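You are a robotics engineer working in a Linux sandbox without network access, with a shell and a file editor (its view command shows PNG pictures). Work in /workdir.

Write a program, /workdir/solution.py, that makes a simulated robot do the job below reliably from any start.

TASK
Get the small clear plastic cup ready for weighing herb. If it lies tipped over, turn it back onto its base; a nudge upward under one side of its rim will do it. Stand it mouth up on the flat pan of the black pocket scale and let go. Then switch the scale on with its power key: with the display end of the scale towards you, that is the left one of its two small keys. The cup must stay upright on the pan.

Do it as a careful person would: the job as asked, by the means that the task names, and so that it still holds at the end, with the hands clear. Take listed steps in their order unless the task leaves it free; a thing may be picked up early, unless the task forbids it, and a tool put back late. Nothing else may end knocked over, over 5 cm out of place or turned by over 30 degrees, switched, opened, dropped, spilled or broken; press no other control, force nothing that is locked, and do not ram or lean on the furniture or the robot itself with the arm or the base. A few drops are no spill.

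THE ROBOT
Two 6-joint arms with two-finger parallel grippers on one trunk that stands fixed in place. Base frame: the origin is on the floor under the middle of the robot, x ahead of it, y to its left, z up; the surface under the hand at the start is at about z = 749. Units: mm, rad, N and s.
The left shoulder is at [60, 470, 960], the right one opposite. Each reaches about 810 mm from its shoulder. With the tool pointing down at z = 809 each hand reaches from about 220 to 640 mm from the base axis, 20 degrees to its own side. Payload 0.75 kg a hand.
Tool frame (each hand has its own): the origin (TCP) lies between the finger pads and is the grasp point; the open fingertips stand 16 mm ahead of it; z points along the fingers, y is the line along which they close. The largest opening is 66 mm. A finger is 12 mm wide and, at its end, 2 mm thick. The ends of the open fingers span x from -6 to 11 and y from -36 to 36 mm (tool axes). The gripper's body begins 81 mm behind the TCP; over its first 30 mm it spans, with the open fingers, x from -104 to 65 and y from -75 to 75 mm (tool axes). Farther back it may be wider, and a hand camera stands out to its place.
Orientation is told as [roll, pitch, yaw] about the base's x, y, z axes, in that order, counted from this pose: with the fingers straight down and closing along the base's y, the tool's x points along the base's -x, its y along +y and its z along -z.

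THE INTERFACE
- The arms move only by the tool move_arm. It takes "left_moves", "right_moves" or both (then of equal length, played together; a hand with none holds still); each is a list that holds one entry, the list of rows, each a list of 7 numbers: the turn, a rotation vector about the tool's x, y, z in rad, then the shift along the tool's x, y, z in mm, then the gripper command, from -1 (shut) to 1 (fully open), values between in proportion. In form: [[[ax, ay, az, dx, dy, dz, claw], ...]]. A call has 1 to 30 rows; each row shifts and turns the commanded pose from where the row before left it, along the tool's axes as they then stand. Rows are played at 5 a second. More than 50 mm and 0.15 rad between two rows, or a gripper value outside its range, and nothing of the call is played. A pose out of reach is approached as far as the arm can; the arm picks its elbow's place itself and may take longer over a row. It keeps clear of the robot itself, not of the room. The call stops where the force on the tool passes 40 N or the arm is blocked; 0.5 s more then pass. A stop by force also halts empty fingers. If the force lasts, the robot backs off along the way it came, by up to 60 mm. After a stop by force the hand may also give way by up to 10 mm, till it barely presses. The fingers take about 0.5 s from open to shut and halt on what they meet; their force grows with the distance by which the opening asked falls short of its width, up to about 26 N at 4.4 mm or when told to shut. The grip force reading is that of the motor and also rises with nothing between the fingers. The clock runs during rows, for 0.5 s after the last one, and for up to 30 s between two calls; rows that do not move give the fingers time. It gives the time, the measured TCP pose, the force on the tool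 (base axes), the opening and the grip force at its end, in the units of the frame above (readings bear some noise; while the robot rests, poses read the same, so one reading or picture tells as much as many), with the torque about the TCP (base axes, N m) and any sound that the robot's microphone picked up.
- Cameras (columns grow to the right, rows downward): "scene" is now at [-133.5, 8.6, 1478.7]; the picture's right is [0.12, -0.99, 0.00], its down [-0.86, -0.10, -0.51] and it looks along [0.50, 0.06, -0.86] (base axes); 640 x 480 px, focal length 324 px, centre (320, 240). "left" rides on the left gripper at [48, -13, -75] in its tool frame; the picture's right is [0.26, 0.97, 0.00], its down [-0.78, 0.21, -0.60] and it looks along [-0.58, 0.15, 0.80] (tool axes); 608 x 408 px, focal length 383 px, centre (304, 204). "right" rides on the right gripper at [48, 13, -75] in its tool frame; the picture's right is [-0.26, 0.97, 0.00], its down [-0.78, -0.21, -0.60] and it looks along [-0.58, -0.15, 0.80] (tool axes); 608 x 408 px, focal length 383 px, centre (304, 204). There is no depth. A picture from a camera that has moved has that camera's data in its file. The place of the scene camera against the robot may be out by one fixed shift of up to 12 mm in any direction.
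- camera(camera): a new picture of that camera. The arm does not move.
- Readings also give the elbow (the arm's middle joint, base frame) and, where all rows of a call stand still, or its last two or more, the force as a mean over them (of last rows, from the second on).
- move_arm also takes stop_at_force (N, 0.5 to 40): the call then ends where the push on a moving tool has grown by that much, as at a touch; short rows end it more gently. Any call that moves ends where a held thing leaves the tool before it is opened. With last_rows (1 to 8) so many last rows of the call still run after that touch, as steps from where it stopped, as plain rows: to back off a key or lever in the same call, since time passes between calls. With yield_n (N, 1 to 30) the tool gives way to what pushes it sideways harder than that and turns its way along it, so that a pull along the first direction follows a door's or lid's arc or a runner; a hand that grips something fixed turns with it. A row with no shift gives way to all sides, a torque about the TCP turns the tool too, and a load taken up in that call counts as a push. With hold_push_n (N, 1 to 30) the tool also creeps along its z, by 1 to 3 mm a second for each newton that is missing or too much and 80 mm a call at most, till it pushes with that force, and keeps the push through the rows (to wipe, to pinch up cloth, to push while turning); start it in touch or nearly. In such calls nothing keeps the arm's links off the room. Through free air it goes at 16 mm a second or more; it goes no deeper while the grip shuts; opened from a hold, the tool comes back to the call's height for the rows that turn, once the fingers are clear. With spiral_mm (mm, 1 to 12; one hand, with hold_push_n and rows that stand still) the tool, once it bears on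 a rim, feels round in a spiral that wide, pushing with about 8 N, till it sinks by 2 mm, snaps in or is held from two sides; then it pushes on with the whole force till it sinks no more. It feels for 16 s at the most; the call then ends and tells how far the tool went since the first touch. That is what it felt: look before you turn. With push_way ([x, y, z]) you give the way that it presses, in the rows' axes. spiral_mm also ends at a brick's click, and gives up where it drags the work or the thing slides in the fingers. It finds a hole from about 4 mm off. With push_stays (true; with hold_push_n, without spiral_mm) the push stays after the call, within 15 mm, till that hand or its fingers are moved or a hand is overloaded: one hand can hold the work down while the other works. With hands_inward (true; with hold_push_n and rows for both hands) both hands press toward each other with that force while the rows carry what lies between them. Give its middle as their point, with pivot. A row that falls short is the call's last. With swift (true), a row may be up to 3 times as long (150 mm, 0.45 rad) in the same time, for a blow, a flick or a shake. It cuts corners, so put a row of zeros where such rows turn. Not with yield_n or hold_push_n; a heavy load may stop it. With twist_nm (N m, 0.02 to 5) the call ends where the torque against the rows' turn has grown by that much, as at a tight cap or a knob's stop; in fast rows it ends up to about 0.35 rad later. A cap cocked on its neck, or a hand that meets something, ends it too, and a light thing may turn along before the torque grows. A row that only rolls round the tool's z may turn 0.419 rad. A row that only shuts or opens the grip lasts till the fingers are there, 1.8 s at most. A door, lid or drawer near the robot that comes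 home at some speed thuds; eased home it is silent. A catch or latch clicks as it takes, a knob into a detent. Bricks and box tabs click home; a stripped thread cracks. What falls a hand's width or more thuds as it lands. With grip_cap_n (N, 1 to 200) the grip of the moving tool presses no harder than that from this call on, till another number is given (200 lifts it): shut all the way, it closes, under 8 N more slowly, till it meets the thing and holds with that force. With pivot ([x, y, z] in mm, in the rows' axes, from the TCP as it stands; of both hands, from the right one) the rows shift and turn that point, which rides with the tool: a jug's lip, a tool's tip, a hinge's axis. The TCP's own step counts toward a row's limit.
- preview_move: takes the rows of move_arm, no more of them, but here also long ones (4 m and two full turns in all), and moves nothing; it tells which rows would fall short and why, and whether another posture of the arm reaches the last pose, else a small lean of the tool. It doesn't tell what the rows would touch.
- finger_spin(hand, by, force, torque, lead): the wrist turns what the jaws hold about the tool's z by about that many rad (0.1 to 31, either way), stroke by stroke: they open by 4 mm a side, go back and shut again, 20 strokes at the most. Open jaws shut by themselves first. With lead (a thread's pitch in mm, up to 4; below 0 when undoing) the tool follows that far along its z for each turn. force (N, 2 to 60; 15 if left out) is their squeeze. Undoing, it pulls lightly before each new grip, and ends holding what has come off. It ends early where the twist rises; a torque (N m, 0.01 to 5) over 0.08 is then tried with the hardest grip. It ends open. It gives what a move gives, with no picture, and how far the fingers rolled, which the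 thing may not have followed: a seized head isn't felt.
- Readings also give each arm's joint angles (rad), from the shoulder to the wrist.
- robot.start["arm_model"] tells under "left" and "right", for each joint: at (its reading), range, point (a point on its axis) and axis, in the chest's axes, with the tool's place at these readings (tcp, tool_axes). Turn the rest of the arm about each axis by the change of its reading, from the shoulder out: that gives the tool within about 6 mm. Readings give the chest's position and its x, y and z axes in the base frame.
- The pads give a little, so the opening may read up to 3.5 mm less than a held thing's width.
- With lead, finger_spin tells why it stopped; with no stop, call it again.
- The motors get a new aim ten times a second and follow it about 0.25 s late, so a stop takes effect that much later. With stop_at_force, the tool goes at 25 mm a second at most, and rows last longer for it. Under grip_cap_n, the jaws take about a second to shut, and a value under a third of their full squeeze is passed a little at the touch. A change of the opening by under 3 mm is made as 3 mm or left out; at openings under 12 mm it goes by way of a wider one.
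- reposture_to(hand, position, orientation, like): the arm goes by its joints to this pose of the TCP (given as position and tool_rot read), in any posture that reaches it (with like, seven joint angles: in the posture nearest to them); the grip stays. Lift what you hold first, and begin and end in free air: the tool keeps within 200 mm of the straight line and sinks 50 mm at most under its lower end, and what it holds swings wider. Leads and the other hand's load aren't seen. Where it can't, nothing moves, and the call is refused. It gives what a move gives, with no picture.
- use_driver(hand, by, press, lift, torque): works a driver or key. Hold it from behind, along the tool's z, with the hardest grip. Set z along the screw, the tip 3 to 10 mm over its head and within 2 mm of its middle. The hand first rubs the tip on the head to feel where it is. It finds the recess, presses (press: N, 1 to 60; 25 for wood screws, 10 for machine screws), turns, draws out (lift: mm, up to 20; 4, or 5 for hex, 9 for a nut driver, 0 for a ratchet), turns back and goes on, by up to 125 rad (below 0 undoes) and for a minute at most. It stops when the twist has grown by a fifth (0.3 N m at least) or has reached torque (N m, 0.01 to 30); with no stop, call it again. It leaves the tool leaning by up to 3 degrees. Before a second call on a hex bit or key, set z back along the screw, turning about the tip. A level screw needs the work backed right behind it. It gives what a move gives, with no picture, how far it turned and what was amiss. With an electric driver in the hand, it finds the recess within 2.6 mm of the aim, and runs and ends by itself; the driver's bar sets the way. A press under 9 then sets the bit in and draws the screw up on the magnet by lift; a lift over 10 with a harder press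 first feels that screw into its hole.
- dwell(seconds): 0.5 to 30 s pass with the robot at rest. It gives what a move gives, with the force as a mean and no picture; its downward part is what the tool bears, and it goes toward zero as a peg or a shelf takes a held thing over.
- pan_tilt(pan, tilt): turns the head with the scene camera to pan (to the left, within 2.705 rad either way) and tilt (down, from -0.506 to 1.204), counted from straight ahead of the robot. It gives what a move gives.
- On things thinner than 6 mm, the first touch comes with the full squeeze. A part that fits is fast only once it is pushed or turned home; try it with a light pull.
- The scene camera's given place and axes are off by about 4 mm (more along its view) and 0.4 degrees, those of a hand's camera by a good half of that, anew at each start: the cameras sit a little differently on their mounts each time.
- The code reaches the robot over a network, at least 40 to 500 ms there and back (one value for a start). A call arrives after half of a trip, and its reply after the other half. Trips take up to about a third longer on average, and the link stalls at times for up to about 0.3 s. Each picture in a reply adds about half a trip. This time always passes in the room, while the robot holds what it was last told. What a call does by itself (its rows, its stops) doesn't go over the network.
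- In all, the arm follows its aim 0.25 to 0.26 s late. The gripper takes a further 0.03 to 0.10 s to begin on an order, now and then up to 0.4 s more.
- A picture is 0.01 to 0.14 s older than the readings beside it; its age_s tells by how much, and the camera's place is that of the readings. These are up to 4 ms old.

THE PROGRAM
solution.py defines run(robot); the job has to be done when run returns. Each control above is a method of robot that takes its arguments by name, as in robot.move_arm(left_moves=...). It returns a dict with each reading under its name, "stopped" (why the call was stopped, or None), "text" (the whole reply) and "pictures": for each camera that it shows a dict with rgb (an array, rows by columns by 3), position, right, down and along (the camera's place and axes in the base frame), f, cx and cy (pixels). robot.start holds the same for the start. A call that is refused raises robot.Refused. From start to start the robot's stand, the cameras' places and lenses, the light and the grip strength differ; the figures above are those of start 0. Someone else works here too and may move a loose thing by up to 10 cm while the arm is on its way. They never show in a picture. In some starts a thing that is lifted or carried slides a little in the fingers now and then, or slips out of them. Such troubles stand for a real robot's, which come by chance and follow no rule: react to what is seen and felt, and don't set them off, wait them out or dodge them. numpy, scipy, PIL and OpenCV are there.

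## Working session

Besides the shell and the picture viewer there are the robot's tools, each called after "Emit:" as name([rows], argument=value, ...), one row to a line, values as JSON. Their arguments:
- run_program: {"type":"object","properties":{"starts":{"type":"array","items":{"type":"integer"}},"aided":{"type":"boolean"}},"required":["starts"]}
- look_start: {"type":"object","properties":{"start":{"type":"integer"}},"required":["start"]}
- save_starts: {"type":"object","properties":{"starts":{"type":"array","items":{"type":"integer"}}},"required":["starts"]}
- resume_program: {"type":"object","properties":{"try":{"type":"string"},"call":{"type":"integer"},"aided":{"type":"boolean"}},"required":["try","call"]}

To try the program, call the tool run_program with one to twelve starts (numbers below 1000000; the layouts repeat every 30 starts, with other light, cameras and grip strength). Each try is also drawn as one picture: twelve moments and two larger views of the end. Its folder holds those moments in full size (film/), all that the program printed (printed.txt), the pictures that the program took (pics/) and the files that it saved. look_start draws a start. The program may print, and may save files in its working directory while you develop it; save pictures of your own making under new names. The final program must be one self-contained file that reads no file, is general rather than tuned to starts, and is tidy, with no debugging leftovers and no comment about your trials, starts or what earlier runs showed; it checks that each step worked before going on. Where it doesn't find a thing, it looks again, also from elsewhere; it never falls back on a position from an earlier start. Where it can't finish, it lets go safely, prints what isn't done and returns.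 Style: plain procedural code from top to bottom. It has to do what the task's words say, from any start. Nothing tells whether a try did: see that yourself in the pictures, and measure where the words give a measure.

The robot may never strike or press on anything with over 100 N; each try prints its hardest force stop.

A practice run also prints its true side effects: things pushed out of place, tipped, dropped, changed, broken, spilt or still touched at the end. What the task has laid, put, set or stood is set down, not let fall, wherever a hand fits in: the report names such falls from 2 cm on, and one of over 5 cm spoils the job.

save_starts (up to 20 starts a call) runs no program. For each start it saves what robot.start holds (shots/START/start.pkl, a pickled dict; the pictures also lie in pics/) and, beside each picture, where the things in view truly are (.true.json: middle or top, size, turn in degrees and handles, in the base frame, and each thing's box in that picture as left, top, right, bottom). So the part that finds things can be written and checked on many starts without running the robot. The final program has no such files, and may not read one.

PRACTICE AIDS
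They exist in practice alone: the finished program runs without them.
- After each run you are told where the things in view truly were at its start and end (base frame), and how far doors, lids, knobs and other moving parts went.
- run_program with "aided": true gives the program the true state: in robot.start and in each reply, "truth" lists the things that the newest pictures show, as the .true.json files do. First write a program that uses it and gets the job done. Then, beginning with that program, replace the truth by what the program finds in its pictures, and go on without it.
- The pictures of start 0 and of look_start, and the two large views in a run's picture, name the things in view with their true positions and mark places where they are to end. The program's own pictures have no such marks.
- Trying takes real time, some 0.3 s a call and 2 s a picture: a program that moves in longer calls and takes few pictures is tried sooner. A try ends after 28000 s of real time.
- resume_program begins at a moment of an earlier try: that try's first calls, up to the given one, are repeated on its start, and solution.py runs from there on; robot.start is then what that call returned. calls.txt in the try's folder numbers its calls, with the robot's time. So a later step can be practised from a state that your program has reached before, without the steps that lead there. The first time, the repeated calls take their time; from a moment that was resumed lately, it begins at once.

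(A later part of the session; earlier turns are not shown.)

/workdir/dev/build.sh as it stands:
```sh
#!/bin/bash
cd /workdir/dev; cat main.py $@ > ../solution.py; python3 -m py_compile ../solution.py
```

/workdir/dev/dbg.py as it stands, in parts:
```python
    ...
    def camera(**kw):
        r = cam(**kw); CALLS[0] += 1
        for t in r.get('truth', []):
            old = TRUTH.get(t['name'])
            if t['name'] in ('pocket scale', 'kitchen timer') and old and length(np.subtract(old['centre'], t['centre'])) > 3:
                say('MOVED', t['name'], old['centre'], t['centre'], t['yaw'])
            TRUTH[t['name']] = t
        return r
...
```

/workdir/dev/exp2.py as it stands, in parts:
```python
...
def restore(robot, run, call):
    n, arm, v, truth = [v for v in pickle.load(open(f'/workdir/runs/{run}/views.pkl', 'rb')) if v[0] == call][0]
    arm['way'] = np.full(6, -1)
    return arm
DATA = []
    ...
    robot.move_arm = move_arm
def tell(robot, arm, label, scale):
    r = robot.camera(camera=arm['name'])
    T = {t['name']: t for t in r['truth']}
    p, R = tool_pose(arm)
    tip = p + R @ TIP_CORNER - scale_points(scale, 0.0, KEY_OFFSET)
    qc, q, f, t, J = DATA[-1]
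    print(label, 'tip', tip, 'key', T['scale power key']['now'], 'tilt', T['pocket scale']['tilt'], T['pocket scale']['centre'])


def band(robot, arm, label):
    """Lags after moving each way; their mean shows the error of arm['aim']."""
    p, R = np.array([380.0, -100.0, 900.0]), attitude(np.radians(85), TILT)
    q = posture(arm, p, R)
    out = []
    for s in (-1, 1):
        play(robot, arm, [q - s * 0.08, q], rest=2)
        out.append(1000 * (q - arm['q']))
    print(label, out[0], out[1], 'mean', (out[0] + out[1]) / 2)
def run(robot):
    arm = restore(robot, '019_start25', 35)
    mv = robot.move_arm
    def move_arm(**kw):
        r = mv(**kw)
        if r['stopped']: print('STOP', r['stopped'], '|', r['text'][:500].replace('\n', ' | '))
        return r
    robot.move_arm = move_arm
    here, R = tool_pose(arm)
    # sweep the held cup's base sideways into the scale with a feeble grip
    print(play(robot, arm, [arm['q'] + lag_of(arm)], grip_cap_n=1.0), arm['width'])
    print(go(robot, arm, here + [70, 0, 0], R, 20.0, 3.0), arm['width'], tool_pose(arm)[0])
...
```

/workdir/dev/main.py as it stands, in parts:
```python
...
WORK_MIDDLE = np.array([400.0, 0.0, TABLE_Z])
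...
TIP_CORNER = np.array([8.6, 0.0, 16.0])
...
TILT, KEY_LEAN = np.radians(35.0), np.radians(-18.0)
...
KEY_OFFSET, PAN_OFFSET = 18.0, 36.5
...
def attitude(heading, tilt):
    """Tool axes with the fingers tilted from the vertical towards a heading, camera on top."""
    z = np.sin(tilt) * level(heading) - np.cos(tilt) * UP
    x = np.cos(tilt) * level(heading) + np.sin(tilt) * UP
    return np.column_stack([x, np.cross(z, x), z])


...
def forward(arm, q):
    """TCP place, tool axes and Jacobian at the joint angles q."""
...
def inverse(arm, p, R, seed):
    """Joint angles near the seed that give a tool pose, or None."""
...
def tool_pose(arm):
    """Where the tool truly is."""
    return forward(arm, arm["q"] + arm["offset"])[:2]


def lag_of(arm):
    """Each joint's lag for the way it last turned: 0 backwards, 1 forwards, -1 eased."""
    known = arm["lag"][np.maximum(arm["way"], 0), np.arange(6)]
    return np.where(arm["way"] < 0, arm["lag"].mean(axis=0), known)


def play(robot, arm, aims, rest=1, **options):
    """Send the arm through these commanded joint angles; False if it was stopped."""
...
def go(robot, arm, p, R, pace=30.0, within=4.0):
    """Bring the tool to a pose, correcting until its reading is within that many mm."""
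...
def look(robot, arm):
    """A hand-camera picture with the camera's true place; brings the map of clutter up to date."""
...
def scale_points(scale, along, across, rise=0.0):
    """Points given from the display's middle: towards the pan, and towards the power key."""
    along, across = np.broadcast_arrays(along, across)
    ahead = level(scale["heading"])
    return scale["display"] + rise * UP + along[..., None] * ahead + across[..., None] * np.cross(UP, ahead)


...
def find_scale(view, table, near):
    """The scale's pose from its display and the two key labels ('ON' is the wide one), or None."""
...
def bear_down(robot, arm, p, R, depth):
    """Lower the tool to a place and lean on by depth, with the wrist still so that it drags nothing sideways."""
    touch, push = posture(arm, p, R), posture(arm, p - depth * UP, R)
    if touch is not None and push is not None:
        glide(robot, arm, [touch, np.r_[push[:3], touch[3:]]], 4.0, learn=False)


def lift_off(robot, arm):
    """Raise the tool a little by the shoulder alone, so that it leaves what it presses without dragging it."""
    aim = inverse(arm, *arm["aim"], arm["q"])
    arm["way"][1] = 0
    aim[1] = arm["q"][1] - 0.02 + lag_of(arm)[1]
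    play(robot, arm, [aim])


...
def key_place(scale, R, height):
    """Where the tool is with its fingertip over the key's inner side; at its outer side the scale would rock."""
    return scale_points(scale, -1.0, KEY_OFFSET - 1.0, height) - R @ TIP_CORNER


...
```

Emit:
run_program(starts=[26,27,23,30,31,32,33,34,35,36], aided=true)

```text
start 26: the program ran to its end; ended at 82 s after 60 calls; force stops 0; side effects: none; picture: runs/023_start26/film.png
truly, at the start (base frame, mm): weighing cup middle [413.0, 14.0, 767.0], turned -158.0 degrees; scale pan top [442.0, -100.0, 763.0], turned -90.0 degrees; scale power key middle [406.0, -82.0, 761.0], slid to -0.0 (shut 0.0, open 1.0); dial middle [400.0, 110.0, 797.0], turned to -0.0 degrees (shut 0.0, open 355.0); kitchen timer middle [400.0, 110.0, 766.0], turned -90.0 degrees; scale tare key middle [406.0, -118.0, 761.0], slid to -0.0 (shut 0.0, open 1.0); pocket scale middle [430.0, -100.0, 756.0], turned -90.0 degrees; tea bag middle [560.0, 245.0, 753.0]; spare plastic liner sheet middle [615.0, 71.0, 749.0], its own corners [[505.0, 156.0, 749.0], [505.0, -14.0, 749.0], [725.0, -14.0, 750.0], [725.0, 156.0, 749.0]], 100% lying open; wooden pestle middle [663.0, -323.0, 766.0], turned 16.0 degrees; tea bag middle [650.0, 235.0, 753.0]
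truly, at the end (base frame, mm): weighing cup middle [443.0, -100.0, 781.0], turned -117.0 degrees; scale pan top [443.0, -100.0, 763.0], turned -90.0 degrees; scale power key middle [406.0, -82.0, 761.0], slid to -0.0 (shut 0.0, open 1.0); dial middle [400.0, 110.0, 797.0], turned to -0.0 degrees (shut 0.0, open 355.0); scale tare key middle [406.0, -118.0, 761.0], slid to -0.0 (shut 0.0, open 1.0); kitchen timer middle [400.0, 110.0, 766.0], turned -90.0 degrees; pocket scale middle [430.0, -100.0, 756.0], turned -90.0 degrees; tea bag middle [560.0, 245.0, 753.0]; sponge middle [565.0, 455.0, 765.0]; wooden pestle middle [663.0, -323.0, 766.0], turned 16.0 degrees
truly, parts that move: scale power key slides from 0 (shut) to 1 (open) mm: -0 at the start, -0 to 1 on the way, -0 at the end; dial turns from 0 (shut) to 355 (open) degrees: -0 at the start, -0 to -0 on the way, -0 at the end; scale tare key slides from 0 (shut) to 1 (open) mm: -0 at the start, -0 to -0 on the way, -0 at the end
The cup stands on the pan and the scale is on.

start 27: the program ran to its end; ended at 83 s after 63 calls; force stops 0; side effects: none; picture: runs/023_start27/film.png
truly, at the start (base frame, mm): weighing cup middle [413.0, 15.0, 767.0], turned -158.0 degrees; scale pan top [443.0, -100.0, 763.0], turned -90.0 degrees; scale power key middle [406.0, -82.0, 761.0], slid to -0.0 (shut 0.0, open 1.0); dial middle [400.0, 110.0, 797.0], turned to -0.0 degrees (shut 0.0, open 355.0); kitchen timer middle [400.0, 110.0, 766.0], turned -90.0 degrees; scale tare key middle [406.0, -118.0, 761.0], slid to -0.0 (shut 0.0, open 1.0); pocket scale middle [430.0, -100.0, 756.0], turned -90.0 degrees; tea bag middle [560.0, 245.0, 753.0]; spare plastic liner sheet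 middle [615.0, 71.0, 749.0], its own corners [[505.0, 156.0, 749.0], [505.0, -14.0, 749.0], [725.0, -13.0, 750.0], [725.0, 156.0, 749.0]], 100% lying open; tea bag middle [650.0, 235.0, 753.0]; wooden pestle middle [663.0, -323.0, 766.0], turned 16.0 degrees
truly, at the end (base frame, mm): weighing cup middle [444.0, -99.0, 781.0], turned -114.0 degrees; scale pan top [443.0, -100.0, 763.0], turned -90.0 degrees; scale power key middle [406.0, -82.0, 761.0], slid to -0.0 (shut 0.0, open 1.0); dial middle [400.0, 110.0, 797.0], turned to -0.0 degrees (shut 0.0, open 355.0); scale tare key middle [406.0, -118.0, 761.0], slid to -0.0 (shut 0.0, open 1.0); kitchen timer middle [400.0, 110.0, 766.0], turned -90.0 degrees; pocket scale middle [430.0, -100.0, 756.0], turned -90.0 degrees; tea bag middle [560.0, 245.0, 753.0]; sponge middle [565.0, 455.0, 765.0]; wooden pestle middle [663.0, -323.0, 766.0], turned 16.0 degrees
truly, parts that move: scale power key slides from 0 (shut) to 1 (open) mm: -0 at the start, -0 to 1 on the way, -0 at the end; dial turns from 0 (shut) to 355 (open) degrees: -0 at the start, -0 to -0 on the way, -0 at the end; scale tare key slides from 0 (shut) to 1 (open) mm: -0 at the start, -0 to -0 on the way, -0 at the end
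The cup stands on the pan and the scale is on.

start 23: the program ran to its end; ended at 106 s after 61 calls; force stops 0; side effects: none; picture: runs/023_start23/film.png
truly, at the start (base frame, mm): weighing cup middle [413.0, 14.0, 767.0], turned -158.0 degrees; scale pan top [442.0, -100.0, 763.0], turned -90.0 degrees; scale power key middle [406.0, -82.0, 761.0], slid to -0.0 (shut 0.0, open 1.0); pocket scale middle [430.0, -100.0, 756.0], turned -90.0 degrees; dial middle [400.0, 110.0, 797.0], turned to -0.0 degrees (shut 0.0, open 355.0); kitchen timer middle [400.0, 110.0, 766.0], turned -90.0 degrees; wooden pestle middle [663.0, -323.0, 766.0], turned 16.0 degrees; tea bag middle [560.0, 245.0, 753.0]; sealed sachet middle [763.0, -163.0, 797.0], turned -94.0 degrees; spare plastic liner sheet middle [615.0, 71.0, 749.0], its own corners [[505.0, 156.0, 749.0], [505.0, -14.0, 749.0], [725.0, -14.0, 750.0], [725.0, 156.0, 749.0]], 100% lying open; sealed sachet middle [764.0, -181.0, 797.0], turned -94.0 degrees; sealed sachet middle [763.0, -155.0, 797.0], turned -94.0 degrees; sealed sachet middle [765.0, -185.0, 796.0], turned -94.0 degrees; sealed sachet middle [764.0, -159.0, 796.0], turned -94.0 degrees; sealed sachet middle [763.0, -151.0, 796.0], turned -94.0 degrees; sealed sachet middle [766.0, -177.0, 796.0], turned -94.0 degrees
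truly, at the end (base frame, mm): weighing cup middle [444.0, -94.0, 781.0], turned -117.0 degrees; scale pan top [443.0, -100.0, 763.0], turned -91.0 degrees; scale power key middle [406.0, -81.0, 761.0], slid to -0.0 (shut 0.0, open 1.0); dial middle [400.0, 110.0, 797.0], turned to -0.0 degrees (shut 0.0, open 355.0); kitchen timer middle [400.0, 110.0, 766.0], turned -90.0 degrees; scale tare key middle [406.0, -117.0, 761.0], slid to -0.0 (shut 0.0, open 1.0); pocket scale middle [430.0, -99.0, 756.0], turned -91.0 degrees; tea bag middle [560.0, 245.0, 753.0]; sponge middle [565.0, 455.0, 765.0]; wooden pestle middle [663.0, -323.0, 766.0], turned 16.0 degrees
truly, parts that move: scale power key slides from 0 (shut) to 1 (open) mm: -0 at the start, -0 to 1 on the way, -0 at the end; dial turns from 0 (shut) to 355 (open) degrees: -0 at the start, -0 to -0 on the way, -0 at the end; scale tare key slides from 0 (shut) to 1 (open) mm: -0 at the start, -0 to -0 on the way, -0 at the end
The cup stands on the pan and the scale is on.

start 30: the program ran to its end; ended at 101 s after 64 calls; force stops 0; side effects: none; picture: runs/023_start30/film.png
truly, at the start (base frame, mm): weighing cup middle [363.0, 65.0, 767.0], turned -158.0 degrees; scale pan top [393.0, -50.0, 763.0], turned -90.0 degrees; scale power key middle [356.0, -32.0, 761.0], slid to -0.0 (shut 0.0, open 1.0); dial middle [350.0, 160.0, 797.0], turned to -0.0 degrees (shut 0.0, open 355.0); kitchen timer middle [350.0, 160.0, 766.0], turned -90.0 degrees; scale tare key middle [356.0, -68.0, 761.0], slid to -0.0 (shut 0.0, open 1.0); pocket scale middle [380.0, -50.0, 756.0], turned -90.0 degrees; tea bag middle [510.0, 295.0, 753.0]; spare plastic liner sheet middle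 [565.0, 121.0, 749.0], its own corners [[455.0, 206.0, 749.0], [455.0, 36.0, 749.0], [675.0, 37.0, 750.0], [675.0, 206.0, 749.0]], 100% lying open; tea bag middle [600.0, 285.0, 753.0]; wooden pestle middle [613.0, -273.0, 766.0], turned 16.0 degrees
truly, at the end (base frame, mm): weighing cup middle [392.0, -49.0, 781.0], turned -119.0 degrees; scale pan top [393.0, -50.0, 763.0], turned -90.0 degrees; dial middle [350.0, 160.0, 797.0], turned to -0.0 degrees (shut 0.0, open 355.0); kitchen timer middle [350.0, 160.0, 766.0], turned -90.0 degrees; tea bag middle [510.0, 295.0, 753.0]; pocket scale middle [380.0, -50.0, 756.0], turned -90.0 degrees; sponge middle [515.0, 505.0, 765.0]; wooden mortar middle [596.0, -474.0, 805.0], turned -90.0 degrees; tea bag middle [600.0, 285.0, 753.0]; wooden pestle middle [613.0, -273.0, 766.0], turned 16.0 degrees; spare plastic liner sheet middle [565.0, 121.0, 749.0], its own corners [[455.0, 206.0, 749.0], [455.0, 36.0, 749.0], [675.0, 37.0, 750.0], [675.0, 206.0, 749.0]], 100% lying open
truly, parts that move: scale power key slides from 0 (shut) to 1 (open) mm: -0 at the start, -0 to 1 on the way, -0 at the end; dial turns from 0 (shut) to 355 (open) degrees: -0 at the start, -0 to -0 on the way, -0 at the end; scale tare key slides from 0 (shut) to 1 (open) mm: -0 at the start, -0 to -0 on the way, -0 at the end
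The cup stands on the pan and the scale is on.

start 31: the program ran to its end; ended at 82 s after 63 calls; force stops 0; side effects: none; picture: runs/023_start31/film.png
truly, at the start (base frame, mm): weighing cup middle [463.0, 65.0, 767.0], turned -158.0 degrees; scale pan top [493.0, -50.0, 763.0], turned -90.0 degrees; dial middle [450.0, 160.0, 797.0], turned to -0.0 degrees (shut 0.0, open 355.0); kitchen timer middle [450.0, 160.0, 766.0], turned -90.0 degrees; scale tare key middle [456.0, -68.0, 761.0], slid to -0.0 (shut 0.0, open 1.0); pocket scale middle [480.0, -50.0, 756.0], turned -90.0 degrees; tea bag middle [610.0, 295.0, 753.0]; spare plastic liner sheet middle [665.0, 121.0, 749.0], its own corners [[555.0, 206.0, 749.0], [555.0, 36.0, 749.0], [775.0, 37.0, 750.0], [775.0, 206.0, 749.0]], 100% lying open; tea bag middle [700.0, 285.0, 753.0]; sponge middle [615.0, 505.0, 765.0]
truly, at the end (base frame, mm): weighing cup middle [494.0, -47.0, 781.0], turned -116.0 degrees; scale pan top [493.0, -50.0, 763.0], turned -90.0 degrees; dial middle [450.0, 160.0, 797.0], turned to -0.0 degrees (shut 0.0, open 355.0); kitchen timer middle [450.0, 160.0, 766.0], turned -90.0 degrees; pocket scale middle [480.0, -50.0, 756.0], turned -90.0 degrees; tea bag middle [610.0, 295.0, 753.0]
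truly, parts that move: dial turns from 0 (shut) to 355 (open) degrees: -0 at the start, -0 to -0 on the way, -0 at the end; scale tare key slides from 0 (shut) to 1 (open) mm: -0 at the start, -0 to -0 on the way, -0 at the end; scale power key slides from 0 (shut) to 1 (open) mm: -0 at the start, -0 to 1 on the way, -0 at the end
The cup stands on the pan and the scale is on.

start 32: the program ran to its end; ended at 84 s after 60 calls; force stops 0; side effects: none; picture: runs/023_start32/film.png
truly, at the start (base frame, mm): weighing cup middle [363.0, 15.0, 767.0], turned -158.0 degrees; scale pan top [393.0, -100.0, 763.0], turned -90.0 degrees; dial middle [350.0, 110.0, 797.0], turned to -0.0 degrees (shut 0.0, open 355.0); kitchen timer middle [350.0, 110.0, 766.0], turned -90.0 degrees; tea bag middle [510.0, 245.0, 753.0]; spare plastic liner sheet middle [565.0, 71.0, 749.0], its own corners [[455.0, 156.0, 749.0], [455.0, -14.0, 749.0], [675.0, -13.0, 750.0], [675.0, 156.0, 749.0]], 100% lying open; tea bag middle [600.0, 235.0, 753.0]; pocket scale middle [380.0, -100.0, 756.0], turned -90.0 degrees; wooden pestle middle [613.0, -323.0, 766.0], turned 16.0 degrees; open filter bag middle [700.0, 295.0, 784.0]; sponge middle [515.0, 455.0, 765.0]; filling beaker middle [700.0, 295.0, 772.0], turned -90.0 degrees; sealed sachet middle [714.0, -181.0, 797.0], turned -94.0 degrees; sealed sachet middle [715.0, -185.0, 796.0], turned -94.0 degrees; sealed sachet middle [713.0, -163.0, 797.0], turned -94.0 degrees; sealed sachet middle [716.0, -177.0, 796.0], turned -94.0 degrees
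truly, at the end (base frame, mm): weighing cup middle [392.0, -102.0, 781.0], turned -116.0 degrees; scale pan top [393.0, -100.0, 763.0], turned -90.0 degrees; dial middle [350.0, 110.0, 797.0], turned to -0.0 degrees (shut 0.0, open 355.0); kitchen timer middle [350.0, 110.0, 766.0], turned -90.0 degrees; tea bag middle [510.0, 245.0, 753.0]; pocket scale middle [380.0, -100.0, 756.0], turned -90.0 degrees; sponge middle [515.0, 455.0, 765.0]; wooden pestle middle [613.0, -323.0, 766.0], turned 16.0 degrees; tea bag middle [600.0, 235.0, 753.0]; wooden mortar middle [596.0, -524.0, 805.0], turned -90.0 degrees
truly, parts that move: dial turns from 0 (shut) to 355 (open) degrees: -0 at the start, -0 to -0 on the way, -0 at the end; scale power key slides from 0 (shut) to 1 (open) mm: -0 at the start, -0 to 1 on the way, -0 at the end; scale tare key slides from 0 (shut) to 1 (open) mm: -0 at the start, -0 to -0 on the way, -0 at the end
The cup stands on the pan and the scale is on.

start 33: the program ran to its end; ended at 86 s after 61 calls; force stops 0; side effects: none; picture: runs/023_start33/film.png
truly, at the start (base frame, mm): weighing cup middle [413.0, 14.0, 767.0], turned -158.0 degrees; scale pan top [442.0, -100.0, 763.0], turned -90.0 degrees; scale power key middle [406.0, -82.0, 761.0], slid to -0.0 (shut 0.0, open 1.0); dial middle [400.0, 110.0, 797.0], turned to -0.0 degrees (shut 0.0, open 355.0); kitchen timer middle [400.0, 110.0, 766.0], turned -90.0 degrees; scale tare key middle [406.0, -118.0, 761.0], slid to -0.0 (shut 0.0, open 1.0); pocket scale middle [430.0, -100.0, 756.0], turned -90.0 degrees; spare plastic liner sheet middle [615.0, 71.0, 749.0], its own corners [[505.0, 156.0, 749.0], [505.0, -14.0, 749.0], [725.0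, -14.0, 750.0], [725.0, 156.0, 749.0]], 100% lying open; tea bag middle [560.0, 245.0, 753.0]; tea bag middle [650.0, 235.0, 753.0]; wooden pestle middle [663.0, -323.0, 766.0], turned 16.0 degrees; sealed sachet middle [773.0, -37.0, 797.0], turned -94.0 degrees; sealed sachet middle [772.0, -41.0, 797.0], turned -94.0 degrees; sealed sachet middle [772.0, -45.0, 796.0], turned -94.0 degrees; sealed sachet middle [771.0, -49.0, 797.0], turned -94.0 degrees; sealed sachet middle [771.0, -53.0, 797.0], turned -94.0 degrees
truly, at the end (base frame, mm): weighing cup middle [445.0, -98.0, 781.0], turned -115.0 degrees; scale pan top [442.0, -100.0, 763.0], turned -90.0 degrees; scale power key middle [406.0, -82.0, 761.0], slid to -0.0 (shut 0.0, open 1.0); dial middle [400.0, 110.0, 797.0], turned to -0.0 degrees (shut 0.0, open 355.0); kitchen timer middle [400.0, 110.0, 766.0], turned -90.0 degrees; scale tare key middle [406.0, -118.0, 761.0], slid to -0.0 (shut 0.0, open 1.0); pocket scale middle [430.0, -100.0, 756.0], turned -90.0 degrees; tea bag middle [560.0, 245.0, 753.0]; sponge middle [565.0, 455.0, 765.0]
truly, parts that move: scale power key slides from 0 (shut) to 1 (open) mm: -0 at the start, -0 to 1 on the way, -0 at the end; dial turns from 0 (shut) to 355 (open) degrees: -0 at the start, -0 to -0 on the way, -0 at the end; scale tare key slides from 0 (shut) to 1 (open) mm: -0 at the start, -0 to -0 on the way, -0 at the end
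The cup stands on the pan and the scale is on.

start 34: the program ran to its end; ended at 82 s after 58 calls; force stops 0; side effects: none; picture: runs/023_start34/film.png
truly, at the start (base frame, mm): weighing cup middle [363.0, 64.0, 767.0], turned -158.0 degrees; scale pan top [392.0, -50.0, 763.0], turned -90.0 degrees; dial middle [350.0, 160.0, 797.0], turned to -0.0 degrees (shut 0.0, open 355.0); kitchen timer middle [350.0, 160.0, 766.0], turned -90.0 degrees; pocket scale middle [380.0, -50.0, 756.0], turned -90.0 degrees; spare plastic liner sheet middle [565.0, 121.0, 749.0], its own corners [[455.0, 206.0, 749.0], [455.0, 36.0, 749.0], [675.0, 36.0, 750.0], [675.0, 206.0, 749.0]], 100% lying open; tea bag middle [510.0, 295.0, 753.0]; wooden pestle middle [613.0, -273.0, 766.0], turned 16.0 degrees; tea bag middle [600.0, 285.0, 753.0]; sealed sachet middle [714.0, -131.0, 797.0], turned -94.0 degrees; sealed sachet middle [715.0, -135.0, 796.0], turned -94.0 degrees; sealed sachet middle [713.0, -113.0, 797.0], turned -94.0 degrees; sealed sachet middle [716.0, -127.0, 796.0], turned -94.0 degrees; sealed sachet middle [713.0, -105.0, 797.0], turned -94.0 degrees; sealed sachet middle [716.0, -123.0, 797.0], turned -94.0 degrees; sealed sachet middle [714.0, -109.0, 796.0], turned -94.0 degrees
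truly, at the end (base frame, mm): weighing cup middle [394.0, -49.0, 781.0], turned -115.0 degrees; scale pan top [393.0, -50.0, 763.0], turned -90.0 degrees; dial middle [350.0, 160.0, 797.0], turned to -0.0 degrees (shut 0.0, open 355.0); kitchen timer middle [350.0, 160.0, 766.0], turned -90.0 degrees; tea bag middle [510.0, 295.0, 753.0]; pocket scale middle [380.0, -50.0, 756.0], turned -90.0 degrees; sponge middle [515.0, 505.0, 765.0]; wooden pestle middle [613.0, -273.0, 766.0], turned 16.0 degrees; tea bag middle [600.0, 285.0, 753.0]; wooden mortar middle [596.0, -474.0, 805.0], turned -90.0 degrees; spare plastic liner sheet middle [565.0, 121.0, 749.0], its own corners [[455.0, 206.0, 749.0], [455.0, 36.0, 749.0], [675.0, 36.0, 750.0], [675.0, 206.0, 749.0]], 100% lying open
truly, parts that move: dial turns from 0 (shut) to 355 (open) degrees: -0 at the start, -0 to -0 on the way, -0 at the end; scale power key slides from 0 (shut) to 1 (open) mm: -0 at the start, -0 to 1 on the way, -0 at the end; scale tare key slides from 0 (shut) to 1 (open) mm: -0 at the start, -0 to -0 on the way, -0 at the end
The cup stands on the pan and the scale is on.

start 35: the program ran to its end; ended at 84 s after 65 calls; force stops 0; side effects: none; picture: runs/023_start35/film.png
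truly, at the start (base frame, mm): weighing cup middle [463.0, 64.0, 767.0], turned -158.0 degrees; scale pan top [492.0, -50.0, 763.0], turned -90.0 degrees; scale power key middle [456.0, -32.0, 761.0], slid to -0.0 (shut 0.0, open 1.0); dial middle [450.0, 160.0, 797.0], turned to -0.0 degrees (shut 0.0, open 355.0); kitchen timer middle [450.0, 160.0, 766.0], turned -90.0 degrees; scale tare key middle [456.0, -68.0, 761.0], slid to -0.0 (shut 0.0, open 1.0); pocket scale middle [480.0, -50.0, 756.0], turned -90.0 degrees; tea bag middle [610.0, 295.0, 753.0]; spare plastic liner sheet middle [665.0, 121.0, 749.0], its own corners [[555.0, 206.0, 749.0], [555.0, 36.0, 749.0], [775.0, 36.0, 750.0], [775.0, 206.0, 749.0]], 100% lying open
truly, at the end (base frame, mm): weighing cup middle [493.0, -48.0, 781.0], turned -116.0 degrees; scale pan top [493.0, -50.0, 763.0], turned -90.0 degrees; scale power key middle [456.0, -32.0, 761.0], slid to -0.0 (shut 0.0, open 1.0); dial middle [450.0, 160.0, 797.0], turned to -0.0 degrees (shut 0.0, open 355.0); kitchen timer middle [450.0, 160.0, 766.0], turned -90.0 degrees; scale tare key middle [456.0, -68.0, 761.0], slid to -0.0 (shut 0.0, open 1.0); tea bag middle [610.0, 295.0, 753.0]; pocket scale middle [480.0, -50.0, 756.0], turned -90.0 degrees; sponge middle [615.0, 505.0, 765.0]
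truly, parts that move: scale power key slides from 0 (shut) to 1 (open) mm: -0 at the start, -0 to 1 on the way, -0 at the end; dial turns from 0 (shut) to 355 (open) degrees: -0 at the start, -0 to -0 on the way, -0 at the end; scale tare key slides from 0 (shut) to 1 (open) mm: -0 at the start, -0 to -0 on the way, -0 at the end
The cup stands on the pan and the scale is on.

start 36: the program ran to its end; ended at 86 s after 61 calls; force stops 0; side effects: none; picture: runs/023_start36/film.png
truly, at the start (base frame, mm): weighing cup middle [363.0, 14.0, 767.0], turned -158.0 degrees; scale pan top [392.0, -100.0, 763.0], turned -90.0 degrees; dial middle [350.0, 110.0, 797.0], turned to -0.0 degrees (shut 0.0, open 355.0); kitchen timer middle [350.0, 110.0, 766.0], turned -90.0 degrees; pocket scale middle [380.0, -100.0, 756.0], turned -90.0 degrees; tea bag middle [510.0, 245.0, 753.0]; spare plastic liner sheet middle [565.0, 71.0, 749.0], its own corners [[455.0, 156.0, 749.0], [455.0, -14.0, 749.0], [675.0, -14.0, 750.0], [675.0, 156.0, 749.0]], 100% lying open; wooden pestle middle [613.0, -323.0, 766.0], turned 16.0 degrees; tea bag middle [600.0, 235.0, 753.0]; sealed sachet middle [713.0, -163.0, 797.0], turned -94.0 degrees; sealed sachet middle [714.0, -181.0, 797.0], turned -94.0 degrees; sealed sachet middle [713.0, -155.0, 797.0], turned -94.0 degrees; sealed sachet middle [715.0, -185.0, 796.0], turned -94.0 degrees; sealed sachet middle [714.0, -159.0, 796.0], turned -94.0 degrees; sealed sachet middle [713.0, -151.0, 796.0], turned -94.0 degrees; sealed sachet middle [716.0, -177.0, 796.0], turned -94.0 degrees
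truly, at the end (base frame, mm): weighing cup middle [394.0, -99.0, 781.0], turned -114.0 degrees; scale pan top [393.0, -100.0, 763.0], turned -90.0 degrees; scale power key middle [356.0, -82.0, 761.0], slid to -0.0 (shut 0.0, open 1.0); dial middle [350.0, 110.0, 797.0], turned to -0.0 degrees (shut 0.0, open 355.0); scale tare key middle [356.0, -118.0, 761.0], slid to -0.0 (shut 0.0, open 1.0); kitchen timer middle [350.0, 110.0, 766.0], turned -90.0 degrees; pocket scale middle [380.0, -100.0, 756.0], turned -90.0 degrees; tea bag middle [510.0, 245.0, 753.0]; sponge middle [515.0, 455.0, 765.0]; wooden pestle middle [613.0, -323.0, 766.0], turned 16.0 degrees; tea bag middle [600.0, 235.0, 753.0]; wooden mortar middle [596.0, -524.0, 805.0], turned -90.0 degrees
truly, parts that move: dial turns from 0 (shut) to 355 (open) degrees: -0 at the start, -0 to -0 on the way, -0 at the end; scale power key slides from 0 (shut) to 1 (open) mm: -0 at the start, -0 to 1 on the way, -0 at the end; scale tare key slides from 0 (shut) to 1 (open) mm: -0 at the start, -0 to -0 on the way, -0 at the end
The cup stands on the pan and the scale is on.
```

```bash
cd /workdir && for d in runs/023_* ; do echo "$(basename $d) | $(grep held $d/log.txt | sed 's/.*held \(\[[^]]*\]\) \([0-9.]*\) .*\], \([0-9]*\),.*/\1 w\2 t\3/') | $(grep bore $d/log.txt | sed 's/.*bore//' | tr '\n' ' ') | $(grep 'on pan True' $d/log.txt | sed 's/.*True//' | tr '\n' ' ') | $(grep choose $d/log.txt | sed "s/.*choose \([a-z]\)[a-z_]* [0-9]* ('\(.\)[a-z]*', \(.*\))/\1\2\3/" | tr '\n' ' ')"; done; sed -n 11,30p runs/023_start23/log.txt | cut -c1-150
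```

```text
023_start23 | [ 2.8  0.  -0.2] w38.4 t1 |  [ 0.5  1.2 -0.5]  [ 0.7 -1.1 -1.9]  |  [ 0.4  2.  -0.1]  [ 1.1  4.6 -0.3]  | sr85 rr98 sr85 sr85 mr85 sr85 sr171 sr85 
023_start26 | [0.9 0.  1.4] w38.9 t0 |  [ 0.6 -0.7  0.7]  [-0.5 -0.5 -1.8]  |  [ 0.6 -0.9  0.7]  [ 0.6 -0.9  0.5]  | sr85 rr99 sr85 sr85 mr85 sr85 sr172 sr85 
023_start27 | [ 1.8  0.2 -0.4] w38.2 t0 |  [ 0.5  0.  -1.7]  [ 0.1  0.2 -1.3]  |  [ 1.  -0.2  0.2]  [ 1.2 -0.3  1.2]  | sr85 rr98 sr85 sr85 mr85 sr85 sr171 sr85 
023_start30 | [ 3.7  0.  -3.1] w37.0 t4 |  [ 0.   0.2 -1.2]  [ 0.3  1.  -1.4]  |  [-0.5  0.1  0.8]  [-0.6  0.   0.5]  | sr85 rr100 sr85 sr85 mr85 sr85 sr172 sr85 
023_start31 | [ 2.2 -0.2  1.1] w39.0 t0 |  [ 1.   0.8 -0.6]  [-0.3 -0.3 -1.4]  |  [1.5 1.4 1.1]  [1.6 1.4 1.1]  | sr85 rr90 sr85 sr85 mr78 sr85 sr170 sr85 
023_start32 | [ 3.2 -0.   1.9] w38.9 t1 |  [-0.8 -2.  -2.5]  [-0.9 -0.2 -1.2]  |  [-0.7 -2.9  0.1]  [-0.6 -2.8  0.4]  | sr85 rr99 sr85 sr85 mr85 sr85 sr172 sr85 
023_start33 | [ 2.   0.1 -0.4] w37.7 t1 |  [ 1.3  0.4 -1. ]  [ 0.2 -0.4 -1.3]  |  [2.  1.2 0.5]  [2.  1.3 0.5]  | sr85 rr99 sr85 sr85 mr85 sr85 sr171 sr85 
023_start34 | [1.1 0.1 1.2] w38.8 t0 |  [ 0.5  0.3 -1.8]  [-0.1  0.4 -1.5]  |  [0.9 0.1 1.2]  [0.9 0.2 0.7]  | sr85 rr97 sr85 sr85 mr85 sr85 sr170 sr85 
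023_start35 | [1.1 0.1 0.9] w38.5 t1 |  [ 0.1  0.4 -1.9]  [-1.6  0.9 -1.6]  |  [0.3 0.7 0.5]  [0.2 0.6 0.6]  | sr85 rr90 sr85 sr85 mr78 sr85 sr170 sr85 
023_start36 | [ 2.4  0.  -0.9] w37.8 t1 |  [ 2.1  0.3 -0.6]  [-0.4  0.3 -1.3]  |  [1.8 0.1 1.3]  [1.5 0.4 0.4]  | sr85 rr97 sr85 sr85 mr85 sr85 sr170 sr85 
[27] on pan False [-35.9 146.5 -15.1]
[27] choose move_cup 169 ('right', 85)
[32]   cup (([405.9,  48.8, 763.9]), -112, 1.0, 0.98, 1.0) true ([407.0, 47.0, 766.0], 0, -115.0)
[35] picked [405.9  48.8 746.4] 38.9
[38]   scale (([405.1, -98. , 760.3]), 0.4, False) true ([430.0, -100.0, 756.0], 0, -90.0)
[40]   held [ 2.8  0.  -0.2] 38.4 ([441.0, -99.0, 791.0], 1, -115.0)
[42]   bore [ 0.5  1.2 -0.5]
[44] choose seek 165 ('right', 85)
[47]   cup (([442.2, -95.6, 779.2]), 27, 1.0, 1.0, 1.0) true ([443.0, -97.0, 781.0], 0, -115.0)
[47]   scale (([405.3, -97.9, 760.8]), 0.5, False) true ([430.0, -100.0, 756.0], 0, -90.0)
[47] on pan True [ 0.4  2.  -0.1]
[47] choose switch_on 165 ('right', 171)
[51]   scale (([404.6, -97.9, 760. ]), 0.6, False) true ([430.0, -100.0, 756.0], 0, -90.0)
[53]   bore [ 0.7 -1.1 -1.9]
[54]   lifted [407.8 -80.7 784.3]
[56]   scale (([404.7, -97.1, 760. ]), -0.3, True) true ([430.0, -99.0, 756.0], 0, -91.0)
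[56] choose seek 238 ('right', 85)
[60]   cup (([443.1, -92.1, 779.2]), 44, 1.0, 1.0, 1.0) true ([444.0, -94.0, 781.0], 0, -117.0)
[60]   scale (([405.5, -96.6, 761. ]), -0.2, True) true ([430.0, -99.0, 756.0], 0, -91.0)
[60] on pan True [ 1.1  4.6 -0.3]
```

```bash
cd /workdir && cat > solution.py <<'E'
def run(robot):
    r = robot.camera(camera="right")
    for t in r.get("truth", []):
        if t["name"] in ("weighing cup","pocket scale","scale power key"): print(t["name"], t.get("centre"), t.get("tilt"), t.get("now"))
    print(robot.start["right_position"], robot.start["right_tool_rot"], robot.start["right_joint angles"])
E
```

```text
(no output)
```

Emit:
resume_program(try="023_start23", call=53, aided=true)

```text
start 23: the program ran to its end; ended at 90 s after 1 calls; force stops 0; side effects: scale power is still touched; picture: runs/024_start23/film.png
truly, at the start (base frame, mm): weighing cup middle [413.0, 14.0, 767.0], turned -158.0 degrees; scale pan top [442.0, -100.0, 763.0], turned -90.0 degrees; scale power key middle [406.0, -82.0, 761.0], slid to -0.0 (shut 0.0, open 1.0); pocket scale middle [430.0, -100.0, 756.0], turned -90.0 degrees; dial middle [400.0, 110.0, 797.0], turned to -0.0 degrees (shut 0.0, open 355.0); kitchen timer middle [400.0, 110.0, 766.0], turned -90.0 degrees; wooden pestle middle [663.0, -323.0, 766.0], turned 16.0 degrees; tea bag middle [560.0, 245.0, 753.0]; sealed sachet middle [763.0, -163.0, 797.0], turned -94.0 degrees; spare plastic liner sheet middle [615.0, 71.0, 749.0], its own corners [[505.0, 156.0, 749.0], [505.0, -14.0, 749.0], [725.0, -14.0, 750.0], [725.0, 156.0, 749.0]], 100% lying open; sealed sachet middle [764.0, -181.0, 797.0], turned -94.0 degrees; sealed sachet middle [763.0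, -155.0, 797.0], turned -94.0 degrees; sealed sachet middle [765.0, -185.0, 796.0], turned -94.0 degrees; sealed sachet middle [764.0, -159.0, 796.0], turned -94.0 degrees; sealed sachet middle [763.0, -151.0, 796.0], turned -94.0 degrees; sealed sachet middle [766.0, -177.0, 796.0], turned -94.0 degrees
truly, at the end (base frame, mm): weighing cup middle [443.0, -97.0, 781.0], turned -116.0 degrees; scale pan top [442.0, -100.0, 763.0], turned -90.0 degrees; scale power key middle [406.0, -82.0, 760.0], slid to 1.0 (shut 0.0, open 1.0); pocket scale middle [430.0, -100.0, 756.0], turned -90.0 degrees; scale tare key middle [406.0, -118.0, 761.0], slid to -0.0 (shut 0.0, open 1.0); kitchen timer middle [400.0, 110.0, 766.0], turned -90.0 degrees; dial middle [400.0, 110.0, 797.0], turned to -0.0 degrees (shut 0.0, open 355.0); spare plastic liner sheet middle [615.0, 71.0, 749.0], its own corners [[505.0, 156.0, 749.0], [505.0, -14.0, 749.0], [725.0, -14.0, 750.0], [725.0, 156.0, 749.0]], 100% lying open; wooden pestle middle [663.0, -323.0, 766.0], turned 16.0 degrees; sealed sachet middle [768.0, -86.0, 796.0], turned -94.0 degrees; sealed sachet middle [769.0, -78.0, 797.0], turned -94.0 degrees; sealed sachet middle [770.0, -83.0, 796.0], turned -94.0 degrees; sealed sachet middle [769.0, -74.0, 795.0], turned -94.0 degrees; sealed sachet middle [770.0, -61.0, 797.0], turned -94.0 degrees; sealed sachet middle [771.0, -70.0, 796.0], turned -94.0 degrees; sealed sachet middle [771.0, -65.0, 796.0], turned -94.0 degrees
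truly, parts that move: scale power key slides from 0 (shut) to 1 (open) mm: -0 at the start, -0 to 1 on the way, 1 at the end; dial turns from 0 (shut) to 355 (open) degrees: -0 at the start, -0 to -0 on the way, -0 at the end; scale tare key slides from 0 (shut) to 1 (open) mm: -0 at the start, -0 to -0 on the way, -0 at the end
weighing cup [443.0, -97.0, 781.0] 0 None
scale power key [406.0, -82.0, 760.0] None 1.0
pocket scale [430.0, -100.0, 756.0] 0 None
[408.9, -83.3, 778.8] [0.004, -0.324, -0.208] [0.948, 0.74, 0.0, 1.447, -0.393, 0.855, 1.398]
```

Emit:
resume_program(try="023_start23", call=54, aided=true)

```text
start 23: the program ran to its end; ended at 92 s after 1 calls; force stops 0; side effects: none; picture: runs/025_start23/film.png
truly, at the start (base frame, mm): weighing cup middle [413.0, 14.0, 767.0], turned -158.0 degrees; scale pan top [442.0, -100.0, 763.0], turned -90.0 degrees; scale power key middle [406.0, -82.0, 761.0], slid to -0.0 (shut 0.0, open 1.0); pocket scale middle [430.0, -100.0, 756.0], turned -90.0 degrees; dial middle [400.0, 110.0, 797.0], turned to -0.0 degrees (shut 0.0, open 355.0); kitchen timer middle [400.0, 110.0, 766.0], turned -90.0 degrees; wooden pestle middle [663.0, -323.0, 766.0], turned 16.0 degrees; tea bag middle [560.0, 245.0, 753.0]; sealed sachet middle [763.0, -163.0, 797.0], turned -94.0 degrees; spare plastic liner sheet middle [615.0, 71.0, 749.0], its own corners [[505.0, 156.0, 749.0], [505.0, -14.0, 749.0], [725.0, -14.0, 750.0], [725.0, 156.0, 749.0]], 100% lying open; sealed sachet middle [764.0, -181.0, 797.0], turned -94.0 degrees; sealed sachet middle [763.0, -155.0, 797.0], turned -94.0 degrees; sealed sachet middle [765.0, -185.0, 796.0], turned -94.0 degrees; sealed sachet middle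 [764.0, -159.0, 796.0], turned -94.0 degrees; sealed sachet middle [763.0, -151.0, 796.0], turned -94.0 degrees; sealed sachet middle [766.0, -177.0, 796.0], turned -94.0 degrees
truly, at the end (base frame, mm): weighing cup middle [444.0, -94.0, 781.0], turned -117.0 degrees; scale pan top [443.0, -100.0, 763.0], turned -91.0 degrees; scale power key middle [406.0, -81.0, 761.0], slid to -0.0 (shut 0.0, open 1.0); pocket scale middle [430.0, -99.0, 756.0], turned -91.0 degrees; scale tare key middle [406.0, -117.0, 761.0], slid to -0.0 (shut 0.0, open 1.0); dial middle [400.0, 110.0, 797.0], turned to -0.0 degrees (shut 0.0, open 355.0); kitchen timer middle [400.0, 110.0, 766.0], turned -90.0 degrees; spare plastic liner sheet middle [615.0, 71.0, 749.0], its own corners [[505.0, 156.0, 749.0], [505.0, -14.0, 749.0], [725.0, -14.0, 750.0], [725.0, 156.0, 749.0]], 100% lying open; wooden pestle middle [663.0, -323.0, 766.0], turned 16.0 degrees; tea bag middle [560.0, 245.0, 753.0]; sponge middle [565.0, 455.0, 765.0]; tea bag middle [650.0, 235.0, 753.0]; cardboard box middle [843.0, -114.0, 799.0], turned -94.0 degrees; stacked drawstring tea bag middle [859.0, -132.0, 813.0], turned -98.0 degrees
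truly, parts that move: scale power key slides from 0 (shut) to 1 (open) mm: -0 at the start, -0 to 1 on the way, -0 at the end; dial turns from 0 (shut) to 355 (open) degrees: -0 at the start, -0 to -0 on the way, -0 at the end; scale tare key slides from 0 (shut) to 1 (open) mm: -0 at the start, -0 to -0 on the way, -0 at the end
weighing cup [444.0, -94.0, 781.0] 0 None
scale power key [406.0, -81.0, 761.0] None -0.0
pocket scale [430.0, -99.0, 756.0] 0 None
[409.6, -81.3, 787.2] [0.018, -0.33, -0.215] [0.949, 0.723, 0.0, 1.447, -0.391, 0.86, 1.4]
```

```bash
cd /workdir && python3 - <<'E'
s=open('dev/exp.py').read()
s=s[:s.index('def tell(')]+'''
def tell(robot, arm, label, scale):
    r = robot.camera(camera=arm['name'])
    T = {t['name']: t for t in r['truth']}
    p, R = tool_pose(arm)
    tip = p + R @ TIP_CORNER - scale_points(scale, 0.0, KEY_OFFSET)
    print(label, 'tip', tip, 'key', T['scale power key']['now'], 'tilt', T['pocket scale']['tilt'], T['pocket scale']['centre'][:2], T.get('weighing cup', {}).get('centre'), 1000 * (inverse(arm, *arm['aim'], arm['q']) - arm['q']))
def run(robot):
    arm = restore(robot, '023_start23', 51)
    seen = find_scale(look(robot, arm), arm['table'], WORK_MIDDLE)
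    R = attitude(seen['heading'] + np.radians(170), KEY_LEAN)
    arm['aim'] = forward(arm, arm['q'] + lag_of(arm))[:2]
    for kind in ('steps', 'steps', 'one', 'one', 'one', 'one', 'one'):
        go(robot, arm, key_place(seen, R, 28.0), R, 15.0, 3.0)
        seen = find_scale(look(robot, arm), arm['table'], WORK_MIDDLE) or seen
        go(robot, arm, key_place(seen, R, 8.0), R, 10.0, 1.5)
        bear_down(robot, arm, key_place(seen, R, 0.0), R, 6.0)
        tell(robot, arm, 'down', seen)
        if kind == 'steps':
            aim = inverse(arm, *arm["aim"], arm["q"])
            for k in range(6):
                aim[1] -= 0.01
                play(robot, arm, [aim])
                tell(robot, arm, f'   {k}', seen)
            arm['way'][1] = 0
        else:
            lift_off(robot, arm)
            tell(robot, arm, '  up', seen)
'''
s=s.replace("    arm['way'] = np.full(6, -1)\n","")
s=s.replace("    arm['aim'] = forward(arm, arm['q'] + lag_of(arm))[:2]\n","")
open('dev/exp2.py','w').write(s)
E
dev/build.sh exp2.py
```

```text
(no output)
```

Emit:
resume_program(try="023_start23", call=51, aided=true)

```text
start 23: the program ran to its end; ended at 180 s after 80 calls; force stops 0; side effects: none; picture: runs/026_start23/film.png
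truly, at the start (base frame, mm): weighing cup middle [413.0, 14.0, 767.0], turned -158.0 degrees; scale pan top [442.0, -100.0, 763.0], turned -90.0 degrees; scale power key middle [406.0, -82.0, 761.0], slid to -0.0 (shut 0.0, open 1.0); pocket scale middle [430.0, -100.0, 756.0], turned -90.0 degrees; dial middle [400.0, 110.0, 797.0], turned to -0.0 degrees (shut 0.0, open 355.0); kitchen timer middle [400.0, 110.0, 766.0], turned -90.0 degrees; wooden pestle middle [663.0, -323.0, 766.0], turned 16.0 degrees; tea bag middle [560.0, 245.0, 753.0]; sealed sachet middle [763.0, -163.0, 797.0], turned -94.0 degrees; spare plastic liner sheet middle [615.0, 71.0, 749.0], its own corners [[505.0, 156.0, 749.0], [505.0, -14.0, 749.0], [725.0, -14.0, 750.0], [725.0, 156.0, 749.0]], 100% lying open; sealed sachet middle [764.0, -181.0, 797.0], turned -94.0 degrees; sealed sachet middle [763.0, -155.0, 797.0], turned -94.0 degrees; sealed sachet middle [765.0, -185.0, 796.0], turned -94.0 degrees; sealed sachet middle [764.0, -159.0, 796.0], turned -94.0 degrees; sealed sachet middle [763.0, -151.0, 796.0], turned -94.0 degrees; sealed sachet middle [766.0, -177.0, 796.0], turned -94.0 degrees
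truly, at the end (base frame, mm): weighing cup middle [445.0, -95.0, 781.0], turned -118.0 degrees; scale pan top [444.0, -99.0, 763.0], turned -92.0 degrees; scale power key middle [408.0, -80.0, 761.0], slid to -0.0 (shut 0.0, open 1.0); pocket scale middle [431.0, -99.0, 756.0], turned -92.0 degrees; scale tare key middle [407.0, -116.0, 761.0], slid to -0.0 (shut 0.0, open 1.0); dial middle [400.0, 110.0, 797.0], turned to -0.0 degrees (shut 0.0, open 355.0); kitchen timer middle [400.0, 110.0, 766.0], turned -90.0 degrees; spare plastic liner sheet middle [615.0, 71.0, 749.0], its own corners [[505.0, 156.0, 749.0], [505.0, -14.0, 749.0], [725.0, -14.0, 750.0], [725.0, 156.0, 749.0]], 100% lying open; wooden pestle middle [663.0, -323.0, 766.0], turned 16.0 degrees; sealed sachet middle [768.0, -86.0, 796.0], turned -94.0 degrees; sealed sachet middle [769.0, -78.0, 797.0], turned -94.0 degrees; sealed sachet middle [769.0, -74.0, 795.0], turned -94.0 degrees; sealed sachet middle [770.0, -83.0, 796.0], turned -94.0 degrees; tea bag middle [560.0, 245.0, 753.0]; sealed sachet middle [770.0, -61.0, 797.0], turned -94.0 degrees; sealed sachet middle [771.0, -70.0, 796.0], turned -94.0 degrees
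truly, parts that move: scale power key slides from 0 (shut) to 1 (open) mm: -0 at the start, -0 to 1 on the way, -0 at the end; dial turns from 0 (shut) to 355 (open) degrees: -0 at the start, -0 to -0 on the way, -0 at the end; scale tare key slides from 0 (shut) to 1 (open) mm: -0 at the start, -0 to -0 on the way, -0 at the end
   1 tip [-1.5 -1.2 -1.8] key 1.0 tilt 0 [430.0, -100.0] [443.0, -97.0, 781.0] [ 0.9  2.3  5.2  9.3 -7.1  3.4]
   2 tip [-1.5 -1.2 -1.7] key 1.0 tilt 0 [430.0, -100.0] [443.0, -97.0, 781.0] [ 1.8 -7.1  5.   6.4 -6.7  2.5]
   3 tip [-1.6 -1.1 -1.7] key 1.0 tilt 0 [430.0, -100.0] [443.0, -97.0, 781.0] [  1.8 -14.2  -1.4   9.    1.7  -0.3]
   4 tip [-2.4 -1.8 -1.2] key 0.4 tilt 0 [430.0, -100.0] [443.0, -96.0, 781.0] [  1.7 -22.3  -2.3   5.4  -2.7   2.3]
   5 tip [-1.1 -0.5  2.9] key -0.0 tilt 0 [430.0, -100.0] [443.0, -96.0, 781.0] [  0.7 -25.5  -0.7  10.7  -4.6  -5.4]
down tip [ 0.1 -1.1 -1.6] key 1.0 tilt 0 [430.0, -100.0] [443.0, -95.0, 781.0] [ 0.  21.  -1.   2.  -5.3  6.1]
   0 tip [ 0.4 -0.8 -1.6] key 1.0 tilt 0 [431.0, -99.0] [444.0, -95.0, 781.0] [ 0.3 10.2  0.7  1.5 -5.4  8.8]
   1 tip [ 1.5 -0.7 -1.5] key 1.0 tilt 0 [431.0, -99.0] [444.0, -95.0, 781.0] [-0.3 -1.   1.8  9.6 -5.  -7.4]
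   2 tip [ 1.5 -0.7 -1.5] key 0.8 tilt 0 [431.0, -99.0] [444.0, -95.0, 781.0] [  1.7 -10.2   1.2   3.6  -2.6   0.4]
   3 tip [ 1.5 -0.6 -1.1] key 0.3 tilt 0 [431.0, -99.0] [444.0, -95.0, 781.0] [  1.2 -19.5   1.3   4.7  -3.3  -0.6]
   4 tip [ 1.6 -0.7 -0.2] key -0.0 tilt 0 [431.0, -99.0] [445.0, -95.0, 781.0] [  1.4 -28.    1.9   4.1  -5.8  -1.4]
   5 tip [2.7 1.  4.3] key -0.0 tilt 0 [431.0, -99.0] [445.0, -95.0, 781.0] [  1.1 -29.3   1.6   4.6  -4.5  -0.4]
down tip [-0.2 -2.2 -1.8] key 1.0 tilt 0 [431.0, -99.0] [444.0, -95.0, 781.0] [ 1.9 21.   5.4  9.9 -4.3 -2.4]
  up tip [ 1.  -0.3  6.7] key -0.0 tilt 0 [431.0, -99.0] [445.0, -95.0, 781.0] [  1.3 -32.1   2.9  10.1  -5.9  -2.3]
down tip [ 0.9  0.5 -1.5] key 1.0 tilt 0 [431.0, -99.0] [444.0, -95.0, 781.0] [ 1.2 16.5  0.2  7.9 -5.  -3.7]
  up tip [ 2.8  4.4 10.6] key -0.0 tilt 0 [431.0, -99.0] [444.0, -95.0, 781.0] [  1.5 -25.4  -0.5   2.   -4.4  -0.3]
down tip [-1.3 -1.  -1.6] key 1.0 tilt 0 [431.0, -99.0] [444.0, -95.0, 781.0] [ 0.1 22.7  2.6  7.5 -2.8 -1.3]
  up tip [0.3 0.3 4.3] key -0.0 tilt 0 [431.0, -99.0] [445.0, -95.0, 781.0] [  1.2 -35.5   3.1   6.7  -4.    2.7]
down tip [-0.7 -1.1 -1.6] key 1.0 tilt 0 [431.0, -99.0] [445.0, -95.0, 781.0] [ 2.3 18.1  8.2  9.5 -4.4 -2.7]
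  up tip [ 0.7  1.7 10.5] key -0.0 tilt 0 [431.0, -99.0] [445.0, -95.0, 781.0] [  1.4 -28.8   6.4   7.7  -8.8   0.6]
down tip [-2.2 -1.9 -2. ] key 1.0 tilt 0 [431.0, -99.0] [444.0, -95.0, 781.0] [ 3.4 22.1  1.8  2.9 -1.5  4.5]
  up tip [-0.4  1.1  9.1] key -0.0 tilt 0 [431.0, -99.0] [445.0, -95.0, 781.0] [  1.9 -28.3   2.    4.4  -6.    3.5]
```

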